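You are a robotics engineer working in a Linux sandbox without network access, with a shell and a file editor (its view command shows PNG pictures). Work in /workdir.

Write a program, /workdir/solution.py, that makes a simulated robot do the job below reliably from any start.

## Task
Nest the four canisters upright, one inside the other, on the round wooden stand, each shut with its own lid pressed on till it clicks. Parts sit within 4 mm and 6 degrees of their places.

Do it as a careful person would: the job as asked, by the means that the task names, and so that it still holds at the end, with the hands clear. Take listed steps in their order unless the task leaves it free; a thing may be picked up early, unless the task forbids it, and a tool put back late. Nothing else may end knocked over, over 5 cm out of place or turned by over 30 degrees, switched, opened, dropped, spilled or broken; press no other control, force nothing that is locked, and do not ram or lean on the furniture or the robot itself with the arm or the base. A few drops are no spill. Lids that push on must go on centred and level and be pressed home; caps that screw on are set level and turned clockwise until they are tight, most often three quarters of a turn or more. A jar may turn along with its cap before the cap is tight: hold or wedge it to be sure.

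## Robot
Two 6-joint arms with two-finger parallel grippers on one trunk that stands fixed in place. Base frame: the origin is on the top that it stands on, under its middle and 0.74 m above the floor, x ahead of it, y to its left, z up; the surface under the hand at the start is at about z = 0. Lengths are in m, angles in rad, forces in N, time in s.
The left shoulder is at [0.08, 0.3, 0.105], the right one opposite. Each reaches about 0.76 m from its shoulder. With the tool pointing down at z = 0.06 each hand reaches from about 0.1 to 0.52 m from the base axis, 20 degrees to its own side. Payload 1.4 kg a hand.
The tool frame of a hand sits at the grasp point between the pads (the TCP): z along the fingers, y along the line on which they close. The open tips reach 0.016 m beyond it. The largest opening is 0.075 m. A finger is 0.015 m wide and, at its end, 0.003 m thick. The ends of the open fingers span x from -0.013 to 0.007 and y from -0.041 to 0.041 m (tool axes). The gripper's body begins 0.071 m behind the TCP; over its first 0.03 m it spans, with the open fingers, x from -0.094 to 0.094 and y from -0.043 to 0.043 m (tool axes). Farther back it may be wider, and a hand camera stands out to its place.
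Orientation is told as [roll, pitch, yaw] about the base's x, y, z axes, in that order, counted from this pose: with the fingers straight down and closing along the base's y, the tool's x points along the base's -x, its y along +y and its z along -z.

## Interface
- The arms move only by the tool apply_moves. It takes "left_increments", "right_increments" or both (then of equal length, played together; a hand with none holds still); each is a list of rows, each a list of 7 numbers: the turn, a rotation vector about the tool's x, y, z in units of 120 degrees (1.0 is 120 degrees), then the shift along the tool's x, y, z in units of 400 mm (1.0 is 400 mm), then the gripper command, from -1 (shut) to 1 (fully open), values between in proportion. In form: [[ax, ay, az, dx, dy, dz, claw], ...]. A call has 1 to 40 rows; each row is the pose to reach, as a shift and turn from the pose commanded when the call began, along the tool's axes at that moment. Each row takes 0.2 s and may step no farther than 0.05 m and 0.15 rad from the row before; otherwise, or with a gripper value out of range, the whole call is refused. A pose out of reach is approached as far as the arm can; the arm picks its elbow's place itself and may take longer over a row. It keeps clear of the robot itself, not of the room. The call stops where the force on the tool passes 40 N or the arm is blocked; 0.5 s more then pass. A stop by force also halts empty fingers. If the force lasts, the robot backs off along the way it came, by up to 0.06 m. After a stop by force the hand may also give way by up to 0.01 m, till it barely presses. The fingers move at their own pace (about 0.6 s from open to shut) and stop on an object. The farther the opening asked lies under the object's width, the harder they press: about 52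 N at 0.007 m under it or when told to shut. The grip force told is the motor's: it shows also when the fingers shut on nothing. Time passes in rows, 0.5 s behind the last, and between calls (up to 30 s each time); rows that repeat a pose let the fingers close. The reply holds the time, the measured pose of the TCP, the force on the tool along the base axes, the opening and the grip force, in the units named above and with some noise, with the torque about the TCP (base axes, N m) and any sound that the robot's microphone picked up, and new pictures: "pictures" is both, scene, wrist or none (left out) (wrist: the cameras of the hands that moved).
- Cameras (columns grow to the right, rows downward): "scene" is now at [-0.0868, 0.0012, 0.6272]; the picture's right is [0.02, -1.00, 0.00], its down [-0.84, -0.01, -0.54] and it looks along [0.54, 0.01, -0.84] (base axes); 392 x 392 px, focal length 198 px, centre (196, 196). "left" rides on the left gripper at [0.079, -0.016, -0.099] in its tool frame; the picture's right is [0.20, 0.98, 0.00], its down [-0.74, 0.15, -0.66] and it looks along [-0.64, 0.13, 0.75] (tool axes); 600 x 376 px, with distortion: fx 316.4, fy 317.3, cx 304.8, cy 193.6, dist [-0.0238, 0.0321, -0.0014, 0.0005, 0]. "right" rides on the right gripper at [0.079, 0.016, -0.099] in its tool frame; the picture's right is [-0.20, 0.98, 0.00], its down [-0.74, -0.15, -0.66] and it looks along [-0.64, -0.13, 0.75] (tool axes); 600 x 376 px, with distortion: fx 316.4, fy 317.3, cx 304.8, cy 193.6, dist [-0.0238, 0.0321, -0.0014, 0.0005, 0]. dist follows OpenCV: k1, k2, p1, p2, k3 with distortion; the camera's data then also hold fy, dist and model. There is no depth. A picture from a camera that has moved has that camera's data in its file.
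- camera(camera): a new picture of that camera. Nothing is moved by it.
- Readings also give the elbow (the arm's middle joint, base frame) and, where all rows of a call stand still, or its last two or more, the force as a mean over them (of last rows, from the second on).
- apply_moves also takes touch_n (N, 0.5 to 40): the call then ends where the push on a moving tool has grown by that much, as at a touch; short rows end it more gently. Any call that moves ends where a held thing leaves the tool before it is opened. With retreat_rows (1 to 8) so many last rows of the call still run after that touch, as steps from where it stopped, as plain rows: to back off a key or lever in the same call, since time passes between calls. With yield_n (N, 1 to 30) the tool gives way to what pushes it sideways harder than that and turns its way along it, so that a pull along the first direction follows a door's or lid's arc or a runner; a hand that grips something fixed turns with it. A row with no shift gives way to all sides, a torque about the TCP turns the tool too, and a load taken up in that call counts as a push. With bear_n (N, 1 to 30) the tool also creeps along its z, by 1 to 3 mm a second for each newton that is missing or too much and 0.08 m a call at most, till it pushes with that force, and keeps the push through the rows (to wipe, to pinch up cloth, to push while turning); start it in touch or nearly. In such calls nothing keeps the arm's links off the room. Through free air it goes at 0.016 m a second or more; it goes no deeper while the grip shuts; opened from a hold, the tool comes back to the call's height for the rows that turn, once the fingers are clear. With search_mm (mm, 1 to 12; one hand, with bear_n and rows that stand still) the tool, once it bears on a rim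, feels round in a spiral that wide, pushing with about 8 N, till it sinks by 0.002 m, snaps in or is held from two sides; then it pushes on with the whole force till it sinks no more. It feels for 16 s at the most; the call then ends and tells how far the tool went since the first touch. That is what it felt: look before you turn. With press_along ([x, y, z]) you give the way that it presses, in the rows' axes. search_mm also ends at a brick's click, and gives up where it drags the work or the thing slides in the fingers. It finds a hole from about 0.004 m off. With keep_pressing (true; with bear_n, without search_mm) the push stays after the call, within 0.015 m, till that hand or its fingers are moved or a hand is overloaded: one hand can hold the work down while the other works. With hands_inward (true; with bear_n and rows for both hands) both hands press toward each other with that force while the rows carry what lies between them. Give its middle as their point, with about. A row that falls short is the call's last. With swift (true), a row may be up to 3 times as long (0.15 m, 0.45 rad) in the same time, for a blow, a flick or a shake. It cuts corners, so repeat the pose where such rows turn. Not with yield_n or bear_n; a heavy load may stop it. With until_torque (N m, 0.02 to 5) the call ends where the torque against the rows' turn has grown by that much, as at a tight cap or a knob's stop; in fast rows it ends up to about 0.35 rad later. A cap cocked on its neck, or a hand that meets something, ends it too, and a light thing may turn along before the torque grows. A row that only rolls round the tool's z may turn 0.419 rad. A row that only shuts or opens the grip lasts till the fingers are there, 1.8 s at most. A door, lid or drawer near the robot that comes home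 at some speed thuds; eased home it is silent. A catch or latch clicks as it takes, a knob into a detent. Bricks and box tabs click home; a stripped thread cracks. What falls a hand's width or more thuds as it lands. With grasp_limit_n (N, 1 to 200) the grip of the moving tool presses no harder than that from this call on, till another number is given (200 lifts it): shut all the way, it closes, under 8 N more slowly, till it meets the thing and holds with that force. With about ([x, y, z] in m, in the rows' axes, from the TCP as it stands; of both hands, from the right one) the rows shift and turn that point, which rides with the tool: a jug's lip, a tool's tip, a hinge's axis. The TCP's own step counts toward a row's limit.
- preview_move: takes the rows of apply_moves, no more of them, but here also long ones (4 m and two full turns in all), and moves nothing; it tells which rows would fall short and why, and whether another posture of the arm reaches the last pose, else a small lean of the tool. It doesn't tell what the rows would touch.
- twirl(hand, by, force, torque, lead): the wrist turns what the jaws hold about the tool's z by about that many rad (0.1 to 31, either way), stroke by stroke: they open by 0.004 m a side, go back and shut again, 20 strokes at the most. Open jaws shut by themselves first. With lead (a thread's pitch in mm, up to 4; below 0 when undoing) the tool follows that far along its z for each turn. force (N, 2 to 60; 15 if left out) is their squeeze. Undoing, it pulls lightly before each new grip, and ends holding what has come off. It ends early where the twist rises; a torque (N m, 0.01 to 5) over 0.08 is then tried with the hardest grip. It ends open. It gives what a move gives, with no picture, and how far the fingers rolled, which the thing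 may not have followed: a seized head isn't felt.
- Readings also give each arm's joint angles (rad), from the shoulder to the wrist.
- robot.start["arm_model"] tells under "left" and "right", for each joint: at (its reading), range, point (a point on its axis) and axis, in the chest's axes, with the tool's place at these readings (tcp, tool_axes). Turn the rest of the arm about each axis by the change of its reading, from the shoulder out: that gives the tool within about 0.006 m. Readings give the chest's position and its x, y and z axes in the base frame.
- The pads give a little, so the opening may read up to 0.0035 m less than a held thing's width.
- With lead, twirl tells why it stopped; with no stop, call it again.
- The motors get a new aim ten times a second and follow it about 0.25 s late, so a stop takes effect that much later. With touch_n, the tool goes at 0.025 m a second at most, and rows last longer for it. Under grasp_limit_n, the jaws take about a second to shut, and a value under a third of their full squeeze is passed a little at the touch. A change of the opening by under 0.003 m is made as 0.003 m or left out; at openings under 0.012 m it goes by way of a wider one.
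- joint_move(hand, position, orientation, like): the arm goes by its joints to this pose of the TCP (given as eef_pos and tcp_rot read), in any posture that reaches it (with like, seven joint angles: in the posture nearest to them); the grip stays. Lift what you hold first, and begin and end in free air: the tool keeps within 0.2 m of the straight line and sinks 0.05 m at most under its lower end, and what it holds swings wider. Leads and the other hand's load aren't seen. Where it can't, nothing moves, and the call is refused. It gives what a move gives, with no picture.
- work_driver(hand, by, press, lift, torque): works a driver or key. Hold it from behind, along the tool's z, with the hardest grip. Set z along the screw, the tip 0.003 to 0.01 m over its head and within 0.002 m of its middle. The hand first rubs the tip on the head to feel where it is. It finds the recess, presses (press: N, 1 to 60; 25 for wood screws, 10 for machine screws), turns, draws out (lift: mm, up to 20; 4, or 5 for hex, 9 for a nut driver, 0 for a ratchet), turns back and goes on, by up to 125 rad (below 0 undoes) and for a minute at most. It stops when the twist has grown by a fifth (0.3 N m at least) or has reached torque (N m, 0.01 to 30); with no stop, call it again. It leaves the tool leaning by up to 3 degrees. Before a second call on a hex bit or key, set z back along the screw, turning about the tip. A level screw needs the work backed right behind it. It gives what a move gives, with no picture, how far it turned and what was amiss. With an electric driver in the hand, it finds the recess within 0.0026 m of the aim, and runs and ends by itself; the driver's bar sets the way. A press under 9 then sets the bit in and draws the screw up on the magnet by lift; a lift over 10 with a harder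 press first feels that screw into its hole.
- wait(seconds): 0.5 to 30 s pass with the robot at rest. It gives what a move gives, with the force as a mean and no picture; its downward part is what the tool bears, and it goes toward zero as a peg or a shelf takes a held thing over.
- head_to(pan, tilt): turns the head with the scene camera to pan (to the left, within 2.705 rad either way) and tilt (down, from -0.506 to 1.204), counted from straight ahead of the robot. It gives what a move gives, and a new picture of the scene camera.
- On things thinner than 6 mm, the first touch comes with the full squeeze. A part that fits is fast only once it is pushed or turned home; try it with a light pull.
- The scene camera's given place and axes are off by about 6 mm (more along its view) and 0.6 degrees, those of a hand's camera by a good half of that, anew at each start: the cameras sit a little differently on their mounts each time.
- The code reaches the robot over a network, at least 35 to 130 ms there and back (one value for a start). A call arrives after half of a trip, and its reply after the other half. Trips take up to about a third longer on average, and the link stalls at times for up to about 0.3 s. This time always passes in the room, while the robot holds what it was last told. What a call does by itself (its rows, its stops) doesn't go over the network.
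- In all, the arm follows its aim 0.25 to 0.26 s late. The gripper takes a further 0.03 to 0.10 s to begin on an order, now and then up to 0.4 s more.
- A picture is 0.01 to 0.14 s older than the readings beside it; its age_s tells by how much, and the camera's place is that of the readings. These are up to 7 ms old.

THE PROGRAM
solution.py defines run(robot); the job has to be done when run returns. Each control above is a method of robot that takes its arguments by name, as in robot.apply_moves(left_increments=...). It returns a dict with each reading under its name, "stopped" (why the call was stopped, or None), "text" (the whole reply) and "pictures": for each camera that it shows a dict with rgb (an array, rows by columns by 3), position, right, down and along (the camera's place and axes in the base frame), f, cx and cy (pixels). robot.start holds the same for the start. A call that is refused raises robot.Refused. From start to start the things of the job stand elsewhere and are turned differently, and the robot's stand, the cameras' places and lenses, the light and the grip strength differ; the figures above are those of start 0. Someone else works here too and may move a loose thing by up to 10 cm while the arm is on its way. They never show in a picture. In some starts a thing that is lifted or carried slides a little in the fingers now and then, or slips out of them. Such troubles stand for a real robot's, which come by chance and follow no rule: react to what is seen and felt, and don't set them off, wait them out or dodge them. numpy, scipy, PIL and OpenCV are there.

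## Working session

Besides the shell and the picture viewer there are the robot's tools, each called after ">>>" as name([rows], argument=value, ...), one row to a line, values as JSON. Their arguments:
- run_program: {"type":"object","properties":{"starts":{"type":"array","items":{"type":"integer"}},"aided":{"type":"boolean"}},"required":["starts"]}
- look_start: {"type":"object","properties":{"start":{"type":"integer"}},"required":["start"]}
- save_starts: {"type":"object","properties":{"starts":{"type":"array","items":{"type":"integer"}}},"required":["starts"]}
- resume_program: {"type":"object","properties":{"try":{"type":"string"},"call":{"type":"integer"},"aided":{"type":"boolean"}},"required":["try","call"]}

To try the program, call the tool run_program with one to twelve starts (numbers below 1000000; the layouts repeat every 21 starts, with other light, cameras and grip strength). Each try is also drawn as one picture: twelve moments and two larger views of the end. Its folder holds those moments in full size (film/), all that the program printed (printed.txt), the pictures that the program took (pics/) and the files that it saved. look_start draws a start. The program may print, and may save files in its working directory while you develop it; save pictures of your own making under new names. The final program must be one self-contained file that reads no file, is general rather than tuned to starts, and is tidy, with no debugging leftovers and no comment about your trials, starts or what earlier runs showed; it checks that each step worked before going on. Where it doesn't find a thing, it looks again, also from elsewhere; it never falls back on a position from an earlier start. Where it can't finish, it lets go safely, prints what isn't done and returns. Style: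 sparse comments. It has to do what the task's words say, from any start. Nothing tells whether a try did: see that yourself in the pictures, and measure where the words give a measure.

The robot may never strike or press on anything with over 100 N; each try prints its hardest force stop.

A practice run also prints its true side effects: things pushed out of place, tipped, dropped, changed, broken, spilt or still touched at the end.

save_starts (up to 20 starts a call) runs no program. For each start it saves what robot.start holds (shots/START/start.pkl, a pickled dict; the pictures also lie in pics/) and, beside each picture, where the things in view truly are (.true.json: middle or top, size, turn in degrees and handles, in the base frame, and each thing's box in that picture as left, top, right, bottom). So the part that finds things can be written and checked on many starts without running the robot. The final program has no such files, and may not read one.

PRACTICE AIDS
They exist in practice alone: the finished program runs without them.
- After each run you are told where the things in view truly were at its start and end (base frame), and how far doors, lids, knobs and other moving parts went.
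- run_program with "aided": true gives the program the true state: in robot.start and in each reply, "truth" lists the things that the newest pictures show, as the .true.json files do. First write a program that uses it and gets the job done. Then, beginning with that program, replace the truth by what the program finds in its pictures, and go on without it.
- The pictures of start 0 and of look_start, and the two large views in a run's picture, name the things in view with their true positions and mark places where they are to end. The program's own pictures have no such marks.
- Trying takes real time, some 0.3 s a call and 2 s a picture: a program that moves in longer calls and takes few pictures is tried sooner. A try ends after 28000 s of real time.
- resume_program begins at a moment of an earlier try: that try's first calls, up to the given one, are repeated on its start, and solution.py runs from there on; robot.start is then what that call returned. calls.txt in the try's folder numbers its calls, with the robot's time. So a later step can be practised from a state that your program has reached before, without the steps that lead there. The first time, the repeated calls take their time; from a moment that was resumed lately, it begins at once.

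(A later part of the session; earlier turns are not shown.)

```bash
cd /workdir; cat dev/src/p3.py; cat dev/src/p4.py
```

```text
class Hold:
    """A way to hold a thing: the tool's pose from the thing's origin, for a hand that comes along x."""

    def __init__(self, thing, offset, axes, opening, width):
        self.thing, self.offset, self.axes, self.opening, self.width = thing, offset, axes, opening, width
        self.pitch = np.arccos(-axes[2, 2].clip(-1, 1))

    @classmethod
    def choices(cls, thing):
        """Lids and shut canisters are held by the knob, narrow canisters across, wide ones by the rim."""
        for pitch in (.05, .2, .33, .46, .6, .74, .86):
            axes = turn([0, -pitch, 0]) @ DOWN
            tip = axes @ [(-.5 + 5 * pitch) * MM, 0, FINGER[0, 0]]
            lowest = (axes @ [FINGER[0, 1], 0, FINGER[0, 0]])[2]
            if thing.has_knob:
                yield cls(thing, np.r_[-tip[:2], thing.lid_z + SKIRT + 2.5 * MM - lowest], axes, 45 * MM, 2 * KNOB_R)
            elif 2 * thing.radius < FULL_OPENING - 10 * MM:
                yield cls(thing, np.r_[-tip[:2], thing.height - 24 * MM - lowest], axes, FULL_OPENING, 2 * thing.radius)
            else:
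                for side in (-1, 1):
                    wall = np.array([0, side * (thing.radius - WALL / 2), thing.height - 11 * MM])
                    yield cls(thing, wall - axes @ [-3 * MM, 0, 5 * MM], axes, 30 * MM, WALL + 2 * MM)

    def tool(self, places, yaws):
        frames = turn(np.asarray(yaws)[..., None] * UP)
        return places + frames @ self.offset, frames @ self.axes

    def origins(self, places, axes):
        return places - axes @ (self.axes.T @ self.offset)


class Planner:
    """Finds holds, stances, ways and free spots that keep clear of everything."""

    def __init__(self, belief):
        self.belief = belief
        self.ignored = None

    def obstacles(self, arm):
        """Upright cylinders: the thing, its place, radius and top, and the margin for doubt."""
        yield None, np.zeros(3), 50 * MM, 1., 0.
        yield None, arm.base * [1, -1, 1], 120 * MM, 1., 0.
        for thing in self.belief.standing(self.ignored):
            place, doubt = self.belief.place(thing), 0. if thing.confirmed else 20 * MM
            if thing.has_knob:
                yield thing, place, KNOB_R + doubt, place[2] + thing.top, doubt / 4
            yield thing, place, thing.width + doubt, place[2] + thing.top - 16 * MM * thing.has_knob, doubt / 4

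    def clearance(self, arm, places, axes, opening, hold=None, touching=()):
        """How far the arm, the hand and its load stay from everything, at each of the poses."""
        def gaps(points, place, radius, top):
            aside, above = norm((points - place)[..., :2]) - radius, points[..., 2] - top
            return np.where((aside > 0) & (above > 0), np.hypot(aside, above), np.maximum(aside, above))

        middles, radii = arm.hand(opening)
        hand = places[:, None] + middles @ axes.swapaxes(1, 2)
        links, link_radii = arm.links(arm.solve(places, axes)[0])
        points, radii = np.hstack([hand, links]), np.r_[radii, link_radii]
        nearest = [np.where(arm.posture(places, axes, 1)[1] > 0, 1., -1.),
                   (hand[..., 2] - radii[:len(middles)]).min(1) + 10 * MM,
                   (gaps(hand, arm.base, 55 * MM, .16) - radii[:len(middles)]).min(1)]
        origins = hold and hold.origins(places, axes)
        if hold:
            nearest.append(gaps(origins, arm.base, 55 * MM + hold.thing.width, 1.))
        for thing, place, radius, top, doubt in self.obstacles(arm):
            if hold and thing is hold.thing and thing not in touching:
                continue
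            counted = radii > 0 if thing in touching else radii >= 0
            nearest.append((gaps(points[:, counted], place, radius, top) - radii[counted]).min(1) - doubt)
            if hold and thing not in touching:
                nearest.append(gaps(origins, place, radius + hold.thing.width, top) - doubt)
        return np.min(nearest, 0)

    def stance(self, arm, hold, place, rise, touching, force=0.):
        """The best yaw for going straight up or down at the place, and its merit; None if there is none."""
        turns = np.array([0, -.35, .35, -.7, .7, -1.05, 1.05, -1.4, 1.4])
        heights = np.linspace(0, rise, 4)
        places, axes = hold.tool(place + np.tile(heights, len(turns))[:, None] * UP,
                                 arm.heading(place) + turns.repeat(len(heights)))
        joints, room = arm.posture(places, axes, 1)
        pressed = joints + arm.give(joints, -force * UP)
        pressed_room = np.minimum(pressed - JOINT_LOW, JOINT_HIGH - pressed).min(1)
        room = np.minimum(room.reshape(len(turns), -1).min(1), pressed_room[::len(heights)])
        if room.max() < .03:
            return None
        gaps = self.clearance(arm, places, axes, hold.opening, hold, touching).reshape(len(turns), -1).min(1)
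        merit = np.minimum(gaps, ROOMY) / ROOMY - .25 * abs(turns) + 2 * np.minimum(room, .12)
        merit[(gaps < TIGHT) | (room < .03)] = -np.inf
        return (arm.heading(place) + turns[merit.argmax()], merit.max()) if merit.max() > -np.inf else None

    def route(self, arm, start, goal, opening, hold=None):
        """A way between two states, as a list of legs (state, length, clearance); None if there is none."""
        def clearance(states):
            places, axes = arm.poses(states)
            gaps = self.clearance(arm, places, axes, opening, hold)
            return np.minimum(gaps, hold.origins(places, axes)[:, 2] + 5 * MM) if hold else gaps

        random = self.belief.random
        parts = np.r_[np.zeros(40), np.ones(40), random.uniform(-.15, 1.15, 100)]
        vias = start + parts[:, None] * (goal - start)
        vias[1:80:2, 1] += random.uniform(-.12, .06, 40)
        vias[80:, 1] = random.uniform(.18, .52, 100)
        vias[:, 0] += random.normal(size=180) * .15 * (np.arange(180) >= 80)
        vias[:, 2] = random.uniform(min(start[2], goal[2]), .33, 180)
        if not hold:
            vias[:, 4] = np.maximum(vias[:, 4], random.uniform(0, .8, 180))
        states = np.vstack([start, goal, vias])
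        gaps = clearance(states)
        least = np.minimum(gaps, TIGHT) - MM
        keep = (gaps > 2 * TIGHT) | (np.arange(len(states)) < 2)
        states, least = states[keep], least[keep]
        scale = [(start[1] + goal[1]) / 2, 1, 1, .15, .2, .2]
        lengths = norm((states[:, None] - states) * scale)
        costs, checked = lengths + .03, {}
        for _ in range(150):
            totals, following = dijkstra(costs, indices=1, return_predecessors=True)
            if totals[0] > 50:
                break
            nodes = [0]
            while nodes[-1] != 1:
                nodes.append(following[nodes[-1]])
            legs = list(zip(nodes, nodes[1:]))
            if all(leg in checked for leg in legs):
                return [(states[b], lengths[a, b], checked[a, b]) for a, b in legs]
            for a, b in set(legs) - set(checked):
                gaps = clearance(np.linspace(states[a], states[b], int(lengths[a, b] / (12 * MM)) + 3))
                checked[a, b] = checked[b, a] = gaps.min()
                cramped = lengths[a, b] * 6 * np.maximum(1 - gaps / ROOMY, 0).mean()
                costs[a, b] = costs[b, a] = costs[a, b] + (cramped if gaps.min() > min(least[[a, b]]) else 100)
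        return None

    def goal(self, thing, seat):
        """Where the thing belongs on its seat, how high it has to hover over that, and what it may touch."""
        place = self.belief.place(seat) if isinstance(seat, Thing) else seat
        if not isinstance(seat, Thing):
            return place, HOVER, (thing,)
        depth = OVERLAP if thing.is_lid else seat.height - (RECESS_Z if seat.is_stand else FLOOR)
        below = [other for other in self.belief.standing() if seat in (other.seat, other) or seat.seat is other]
        return place + (seat.height - depth) * UP, depth + 20 * MM, (thing, *below)

    def delivery(self, arm, hold, seat):
        """The stance in which the held thing can be put on its seat, which may be a spot on the table."""
        place, rise, touching = self.goal(hold.thing, seat)
        if isinstance(seat, Thing) and hold.pitch > .68:
            return None
        return self.stance(arm, hold, place, rise, touching, 28. * (hold.thing.is_lid and isinstance(seat, Thing)))

    def lift(self, thing):
        """How high the thing is lifted, and what the fingers may come close to."""
        return (self.goal(thing, thing.seat)[1:] if thing.seat else (HOVER, (thing,)))

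    def grasps(self, arm, thing):
        stances = [(hold, self.stance(arm, hold, self.belief.place(thing), *self.lift(thing)))
                   for hold in Hold.choices(thing)]
        return [(hold, *stance) for hold, stance in stances if stance]

    def transfer(self, arm, thing, seats):
        """A hold, a yaw to pick with, and the first of the seats that the thing can then be brought to."""
        grasps = self.grasps(arm, thing)
        lifted = self.belief.place(thing) + self.lift(thing)[0] * UP
        for seat in seats if grasps else ():
            place, rise, _ = self.goal(thing, seat)
            options = [(hold, yaw, merit, self.delivery(arm, hold, seat)) for hold, yaw, merit in grasps]
            options = [(merit + end[1] - 1.2 * hold.pitch, hold, yaw, end[0]) for hold, yaw, merit, end in options if end]
            for _, hold, yaw, end_yaw in sorted(options, key=lambda option: -option[0]):
                ends = arm.state(*hold.tool(lifted, yaw)), arm.state(*hold.tool(place + rise * UP, end_yaw))
                if self.route(arm, *ends, hold.opening, hold):
                    return hold, yaw, seat
        return None

    def spots(self, thing, main, carrier, table, shunned=None):
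        """Free spots on the table that suit the main arm and that the carrier reaches, best first."""
        places = np.mgrid[0:.7:.02, -.9:.9:.02, 0:1].reshape(3, -1).T
        inside = -(places[:, :2] @ table[:, :2].T + table[:, 2]).max(1) - .6 * thing.width
        gaps = np.min([norm((places - place)[:, :2]) - radius - thing.width - .25 * min(top, .14)
                       for other, place, radius, top, _ in self.obstacles(main) if other is not thing], 0)
        here = self.belief.place(thing)
        merit = (np.minimum(gaps, 50 * MM) - .5 * np.maximum(abs(main.reach(places) - .34) - .05, 0)
                 - .3 * np.maximum(carrier.reach(places) - .45, 0) - .04 * norm(places - here))
        if shunned is not None:
            merit += .3 * np.minimum(norm(places - shunned), .35)
        usable = ((inside > 0) & (gaps > 0) & (carrier.reach(places) < .6) & (main.reach(places) < .56)
                  & (np.minimum(main.reach(places), carrier.reach(places)) > .2))
        if not thing.holder:
            usable &= norm(places - here) > 50 * MM
        chosen = []
        for place in places[usable][np.argsort(-merit[usable])]:
            if len(chosen) < 10 and all(norm(place - other) > 50 * MM for other in chosen):
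                chosen.append(place)
        return chosen


class Driver:
    """Moves the arms and takes pictures."""

    def __init__(self, robot):
        self.robot = robot
        self.belief = Belief()
        self.planner = Planner(self.belief)
        self.arms = [Arm(name, self.belief) for name in ('left', 'right')]
        self.take(robot.start)

    def take(self, reply):
        self.reply = reply
        for arm in self.arms:
            arm.read(reply)
        return reply

    def send(self, arm, postures, **options):
        path = np.vstack([arm.command, postures])
        places, axes = arm.skeleton(path)[2]
        steps = np.maximum(norm(np.diff(places, axis=0)) / .04, norm(turn_of(axes[1:] @ axes[:-1].swapaxes(1, 2))) / .12)
        path = np.vstack([np.linspace(a, b, int(count) + 2)[1:] for a, b, count in zip(path, path[1:], steps)])
        path = path.clip(JOINT_LOW, JOINT_HIGH)
        for part in np.array_split(path, (len(path) + 39) // 40):
            (origin, frame), (places, axes) = arm.skeleton(arm.command)[2], arm.skeleton(part)[2]
            rows = np.c_[turn_of(frame.T @ axes) / (2 * np.pi / 3), (places - origin) @ frame / .4,
                         np.full(len(part), 2 * arm.grip / FULL_OPENING - 1)]
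            reply = self.take(self.robot.apply_moves(**{arm.name + '_increments': rows.tolist()}, **options))
            arm.command = part[-1]
            if reply['stopped']:
                arm.command, arm.in_step = arm.joints, False
                raise Trouble(reply['stopped'])
        return reply

    def get_in_step(self, arm):
        """Makes the commanded pose known; the hand has to be in free air."""
        place, axes = arm.skeleton(arm.joints)[2]
        arm.command = arm.joints
        self.take(self.robot.joint_move(hand=arm.name, position=place.tolist(),
                                        orientation=Rotation.from_matrix(axes @ DOWN).as_euler('xyz').tolist()))
        arm.in_step = True

    def drive(self, arm, places, axes, afresh=False):
        """Takes the tool through true poses, leading each joint by what friction and the load hold back."""
        wanted = arm.posture(places, axes)[0]
        lead = arm.lag().clip(-STICTION, STICTION) if afresh else arm.lag()
        postures = []
        for step, posture in zip(np.diff(np.vstack([arm.joints, wanted]), axis=0), wanted + arm.sag(wanted)):
            lead = np.select([step > 4e-4, step < -4e-4], [np.maximum(lead, STICTION), np.minimum(lead, -STICTION)], lead)
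            postures.append(posture + lead)
        self.send(arm, postures)
        if (abs(arm.lag()) > BLOCKED).any():
            self.send(arm, [arm.joints])
            raise Trouble('the hand is held up')

    def settle(self, arm, place, axes, tolerance=.5 * MM):
        """Goes straight to a true pose, and corrects until the tool is there."""
        for _ in range(7):
            here, now = arm.pose()
            shift, twist = place - here, turn_of(axes @ now.T)
            miss = norm(shift) + .06 * norm(twist)
            if miss < tolerance:
                return
            parts = eased(miss / (12 * MM))[:, None]
            self.drive(arm, here + parts * shift, turn(parts * twist) @ now)
        if miss > 3 * MM + tolerance:
            raise Trouble('the hand does not get there')

    def travel(self, arm, goal):
        state = arm.state(*arm.pose())
        legs = self.planner.route(arm, state, goal, arm.opening, arm.load and arm.hold())
        if not legs:
            raise Trouble('no free way')
        states = []
        for via, length, clearance in legs:
            step = np.clip(clearance, 10 * MM, 22 * MM if arm.load else 35 * MM)
            states += [*(state + eased(length / step)[:, None] * (via - state)), via]
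            state = via
        self.drive(arm, *arm.poses(np.array(states)), afresh=True)
        self.belief.drift(arm)
        arm.parked = False

    def bear_down(self, arm, force):
        """Lets the hand rest where it is and push straight down."""
< truncated lines 276-306 >
...   return view


class Worker(Driver):
    """Finds the things and does the job."""

    def __init__(self, robot):
        super().__init__(robot)
        self.things = self.belief.things
        self.main = self.table = None

    # Finding things

    def survey(self):
        views = [self.head_view(self.robot.start)]
        for arm in self.arms:
            arm.command = arm.joints
            state = arm.state(*arm.pose())
            self.drive(arm, *arm.poses(state + eased(5)[:, None] * (arm.lookout(state[0], .34, .22) - state)))
            self.get_in_step(arm)
            self.park(arm)
        self.search(views + self.head_views())
        self.find_all()
        footprints = [self.belief.place(thing) + ring(thing.radius, 0, around(16)) for thing in self.belief.present]
        self.table = ConvexHull(np.vstack(footprints + [arm.base for arm in self.arms])[:, :2]).equations
        self.main = self.nearest_arm(self.things['stand'])

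    def head_views(self):
        return [self.head_view(self.robot.head_to(pan=pan, tilt=.9)) for pan in (-.5, .5)]

    def nearest_arm(self, thing):
        return min(self.arms, key=lambda arm: arm.reach(self.belief.place(thing)))

    def search(self, views):
        """Gives the things that are not found their likeliest places in the views, the surest first."""
        finds = {}
        while True:
            for thing in self.belief.present:
                if not thing.found and thing not in finds:
                    finds[thing] = max((self.belief.spot(thing, view) for view in views), key=lambda find: find[1])
            best = max(finds, key=lambda thing: finds[thing][1] + .3 * (not thing.is_lid), default=None)
            if not best:
                return
            place, score = finds[best]
            if score > .25:
                self.belief.put(best, place, 15 * MM)
            finds = {thing: find for thing, find in finds.items() if norm(find[0] - place) > thing.width + best.width}
            if not best.found:
                return

    def observe(self, arm, view, reach=.65):
        """Tracks what the view shows, nearest first; tells for each thing whether it was seen, missed or hidden."""
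        things = [thing for thing in self.belief.present if thing.found]
        distances = {thing: norm(self.belief.place(thing) - view.eye) for thing in things}
        return {thing: self.belief.track(thing, view, arm) if distances[thing] < reach else None
                for thing in sorted(things, key=lambda thing: (not thing.holder, distances[thing]))}

    def look(self, arm, *needed):
        """Updates the belief from a new picture, and tells whether all the needed things showed in it."""
        seen = self.observe(arm, self.hand_view(arm, self.snapshot(arm)), .45)
        for thing in needed:
            if seen[thing] is False:
                self.lose(thing)
                raise Trouble(f'the {thing.name} is not where it was')
        return all(seen[thing] for thing in needed)

    def lose(self, thing):
        if not thing.confirmed:
            thing.not_at.append(self.belief.place(thing))
        if thing.holder:
            thing.holder.load = None
        thing.found = thing.confirmed = False
        thing.holder = thing.seat = None

    def sweep(self, arm):
        """Looks over the arm's side of the table, which also shows how its camera and its readings are off."""
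        self.set_grip(arm, FULL_OPENING)
        replies = []
        for reach, z, headings in ((.21, .19, (1.15, .6, .05, -.5, -1.)), (.36, .21, (-.8, -.3, .2, .7))):
            for heading in headings:
                self.travel(arm, arm.lookout(heading * arm.side, reach, z))
                replies.append(self.snapshot(arm))
        arm.calibrate_mount([View(reply['pictures'][arm.name]) for reply in replies])
        arm.calibrated = True
        results = [self.observe(arm, self.hand_view(arm, reply)) for reply in replies]
        for thing in results[0]:
            if not thing.confirmed and any(result[thing] is False for result in results):
                self.lose(thing)
        if not all(thing.found for thing in self.belief.present):
            self.search([self.hand_view(arm, reply) for reply in replies])

    def inspect(self, thing):
        arm = self.nearest_arm(thing)
        self.use(arm)
        for aside in (0, .3, -.3):
            if thing.confirmed or not thing.found:
                return
            place = self.belief.place(thing)
            self.travel(arm, arm.lookout(arm.heading(place) + aside, np.clip(.7 * arm.reach(place) - .02, .19, .48), .2))
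            if self.observe(arm, self.hand_view(arm, self.snapshot(arm)))[thing] is False:
                break
        if not thing.confirmed:
            self.lose(thing)

    def find_all(self):
        for attempt in range(6):
            for thing in self.belief.standing():
                if thing.found and not thing.confirmed:
                    self.inspect(thing)
            if all(thing.confirmed for thing in self.belief.present):
                return
            if attempt % 3 == 2:
                for arm in self.arms:
                    self.use(arm)
                    self.sweep(arm)
            elif not all(thing.found for thing in self.belief.present):
                for arm in self.arms:
                    self.park(arm)
                self.search(self.head_views())
        raise Trouble('cannot find the ' + ', '.join(t.name for t in self.belief.present if not t.confirmed))

    # Handling things

    def park(self, arm):
        if not arm.parked:
            self.travel(arm, arm.lookout(1.65 * arm.side, .22, .21))
            arm.parked = True

    def use(self, arm):
        for other in self.arms:
            if other is not arm:
                self.park(other)
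        if not arm.calibrated:
            self.sweep(arm)

    def pick(self, arm, hold, yaw):
        thing = hold.thing
        rise = self.planner.lift(thing)[0]
        start = self.belief.place(thing)

        def above(height):
            return hold.tool(self.belief.place(thing) + height * UP, yaw)

        self.set_grip(arm, hold.opening)
        self.travel(arm, arm.state(*above(rise)))
        self.belief.loosen(thing, .5 * MM)
        for height in (rise, 5 * MM):
            if not self.look(arm, thing) and height == rise:
                thing.confirmed = False
                raise Trouble(f'the {thing.name} does not show')
            if norm(self.belief.place(thing) - start) > 12 * MM:
                raise Trouble(f'the {thing.name} has moved')
            self.settle(arm, *above(height), 3 * MM)
            self.settle(arm, *above(5 * MM if height == rise else 0), MM if height == rise else .7 * MM)
        self.set_grip(arm, 0.)
        if not hold.width - 5 * MM < arm.opening < hold.width + 5 * MM:
            self.set_grip(arm, hold.opening)
            self.belief.loosen(thing, 5 * MM)
            raise Trouble(f'the grip on the {thing.name} failed')
        place, axes = arm.pose()
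        frame = turn(yaw * UP)
        offset = (self.belief.place(thing) - place) @ frame
        arm.load, arm.load_axes, thing.holder, thing.seat = thing, axes.T @ frame, arm, None
        self.belief.put(thing, offset, 1.5 * MM, .7 * MM, .012)
        self.settle(arm, place + rise * UP, axes, 6 * MM)
        self.look(arm, thing)

    def hover(self, arm, seat, yaw, offset, tolerance):
        place = self.planner.goal(arm.load, seat)[0]
        self.settle(arm, *arm.hold().tool(place + offset, yaw), tolerance)

    def peek(self, arm, seat, yaw):
        """Holds the load to each side of the seat in turn, so that the seat shows; tells whether it did."""
        place, rise, _ = self.planner.goal(arm.load, seat)
        seen = False
        for side in (1, -1):
            offsets = rise * UP + np.linspace(0, side * .8 * seat.radius, 6)[:, None] * turn(yaw * UP)[:, 1]
            hold = arm.hold()
            free = self.planner.clearance(arm, *hold.tool(place + offsets, np.full(6, yaw)), arm.opening, hold) > 1.5 * TIGHT
            self.hover(arm, seat, yaw, offsets[max(np.cumprod(free).sum() - 1, 0)], 6 * MM)
            seen |= self.look(arm, arm.load, seat)
        return seen

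    def touch_down(self, arm, seat, yaw, height):
        """Lowers the load from that height until something holds it up; gives the height at which it rests."""
        self.hover(arm, seat, yaw, height * UP, .4 * MM)
        goal = self.planner.goal(arm.load, seat)[0]
        for wanted in np.arange(height - 2 * MM, -10 * MM, -2 * MM):
            place, axes = arm.hold().tool(goal + wanted * UP, yaw)
            self.drive(arm, place[None], axes[None])
            height = self.belief.place(arm.load)[2] - goal[2]
            if height > wanted + 3 * MM:
                break
        return height

    def press(self, arm):
        for force in (4, 8, 12, 16, 20, 24, 28, 32):
            if self.bear_down(arm, force).get('heard'):
                return True
        return False

    def release(self, arm, opening):
        thing = arm.load
        self.bear_down(arm, 1.)
        place = self.belief.place(thing)
        self.set_grip(arm, opening)
        arm.load = thing.holder = None
        return place

    def deliver(self, arm, seat):
        """Puts the load on its seat, which is a thing or a spot on the table."""
        thing, on_table = arm.load, not isinstance(seat, Thing)
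        stance = self.planner.delivery(arm, arm.hold(), seat)
        if not stance:
            raise Trouble(f'no room to put the {thing.name} down')
        yaw = stance[0]
        goal, rise, _ = self.planner.goal(thing, seat)
        self.travel(arm, arm.state(*arm.hold().tool(goal + rise * UP, yaw)))
        self.belief.loosen(thing, .3 * MM, .3 * MM, .003)
        if on_table:
            self.look(arm, thing)
        else:
            self.belief.loosen(seat, .5 * MM)
            if not self.peek(arm, seat, yaw):
                raise Trouble(f'the {seat.name} does not show')
        self.hover(arm, seat, yaw, rise * UP, 2 * MM)
        nested = not (on_table or thing.is_lid or seat.is_stand)
        if nested:
            self.hover(arm, seat, yaw, 8 * MM * UP, 1.5 * MM)
            self.look(arm, thing, seat)
        height = self.touch_down(arm, seat, yaw, 4 * MM if on_table or nested else rise - 16 * MM)
        shut = thing.is_lid and not on_table
        if shut and not self.press(arm):
            self.bear_down(arm, 1.)
            self.hover(arm, seat, yaw, rise * UP, 6 * MM)
            self.belief.loosen(seat, 2 * MM)
            self.belief.loosen(thing, MM, MM, .03)
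            raise Trouble(f'the {thing.name} did not click')
        place = self.release(arm, next(Hold.choices(thing)).opening)
        if shut:
            seat.lid, seat.weight = thing, seat.weight + thing.weight
            for inner in [thing] + [other for other in self.belief.present if other.seat is seat]:
                seat.weight += inner.weight * (inner is not thing)
                self.belief.present.remove(inner)
            self.belief.loosen(seat, 1.5 * MM)
            thing = seat
        else:
            thing.seat = None if on_table else seat
            self.belief.put(thing, np.r_[place[:2], goal[2]], 2 * MM, .3 * MM)
        place, axes = arm.pose()
        self.settle(arm, place + max(rise, HOVER) * UP, axes, 6 * MM)
        self.look(arm, thing)

    def carry(self, arm, thing, seats):
        """Brings the thing to the first of the seats that the arm can bring it to; tells whether there was one."""
        plan = self.planner.transfer(arm, thing, seats)
        if plan:
            ready = arm.calibrated
            self.use(arm)
            if ready:
                self.pick(arm, *plan[:2])
                self.deliver(arm, plan[2])
        return bool(plan)

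    def blocker(self, place, test, spared):
        """The thing nearest to the place without which the test would succeed."""
        try:
            for thing in sorted(self.belief.standing(*spared), key=lambda t: norm(self.belief.place(t) - place) - t.width):
                self.planner.ignored = thing
                if not thing.is_stand and not thing.seat and test():
                    return thing
        finally:
            self.planner.ignored = None

    def relocate(self, thing, shunned=None, spared=()):
        """Moves the thing, or else one that is in its way, to a free spot; tells whether it could."""
        for inner in self.belief.standing():
            if inner.seat is thing:
                return self.relocate(inner, shunned, spared + (thing,))
        arms = sorted(self.arms, key=lambda arm: arm is not self.main)
        if any(self.carry(arm, thing, self.planner.spots(thing, self.main, arm, self.table, shunned)) for arm in arms):
            return True
        place = self.belief.place(thing)
        blocker = self.blocker(place, lambda: any(self.planner.grasps(arm, thing) for arm in arms), spared + (thing,))
        return bool(blocker) and self.relocate(blocker, place, spared + (thing,))

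    def advance(self, thing, seat):
        """Puts the thing on its seat, or does one move that helps toward that."""
        main, planner = self.main, self.planner
        for arm in self.arms:
            if arm.load:
                fits = arm is main and arm.load is thing and planner.delivery(arm, arm.hold(), seat)
                spots = [seat] if fits else planner.spots(arm.load, main, arm, self.table)
                return self.deliver(arm, next((s for s in spots if planner.delivery(arm, arm.hold(), s)), spots[0]))

        def reachable():
            return any(planner.delivery(main, hold, seat) for hold in Hold.choices(thing))

        place = self.belief.place(seat)
        movable = not seat.is_stand and not seat.seat
        if movable and not .19 < main.reach(place) < .52 and self.relocate(seat):
            return
        if self.carry(main, thing, [seat]):
            return
        if reachable():
            moved = self.relocate(thing)
        else:
            blocker = self.blocker(place, reachable, (thing, seat))
            moved = (blocker and self.relocate(blocker, place)) or (movable and self.relocate(seat))
        if not moved:
            raise Trouble(f'no way to bring the {thing.name} to the {seat.name}')

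    def undone(self):
        steps = [(self.things[thing], self.things[seat]) for thing, seat in STEPS]
        return [(thing, seat) for thing, seat in steps if thing.seat is not seat and seat.lid is not thing]

    def work(self):
        self.survey()
        for _ in range(30):
            if not self.undone():
                break
            try:
                self.advance(*self.undone()[0])
            except Trouble:
                self.find_all()
        for arm in self.arms:
            self.park(arm)


def run(robot):
    Worker(robot).work()
```

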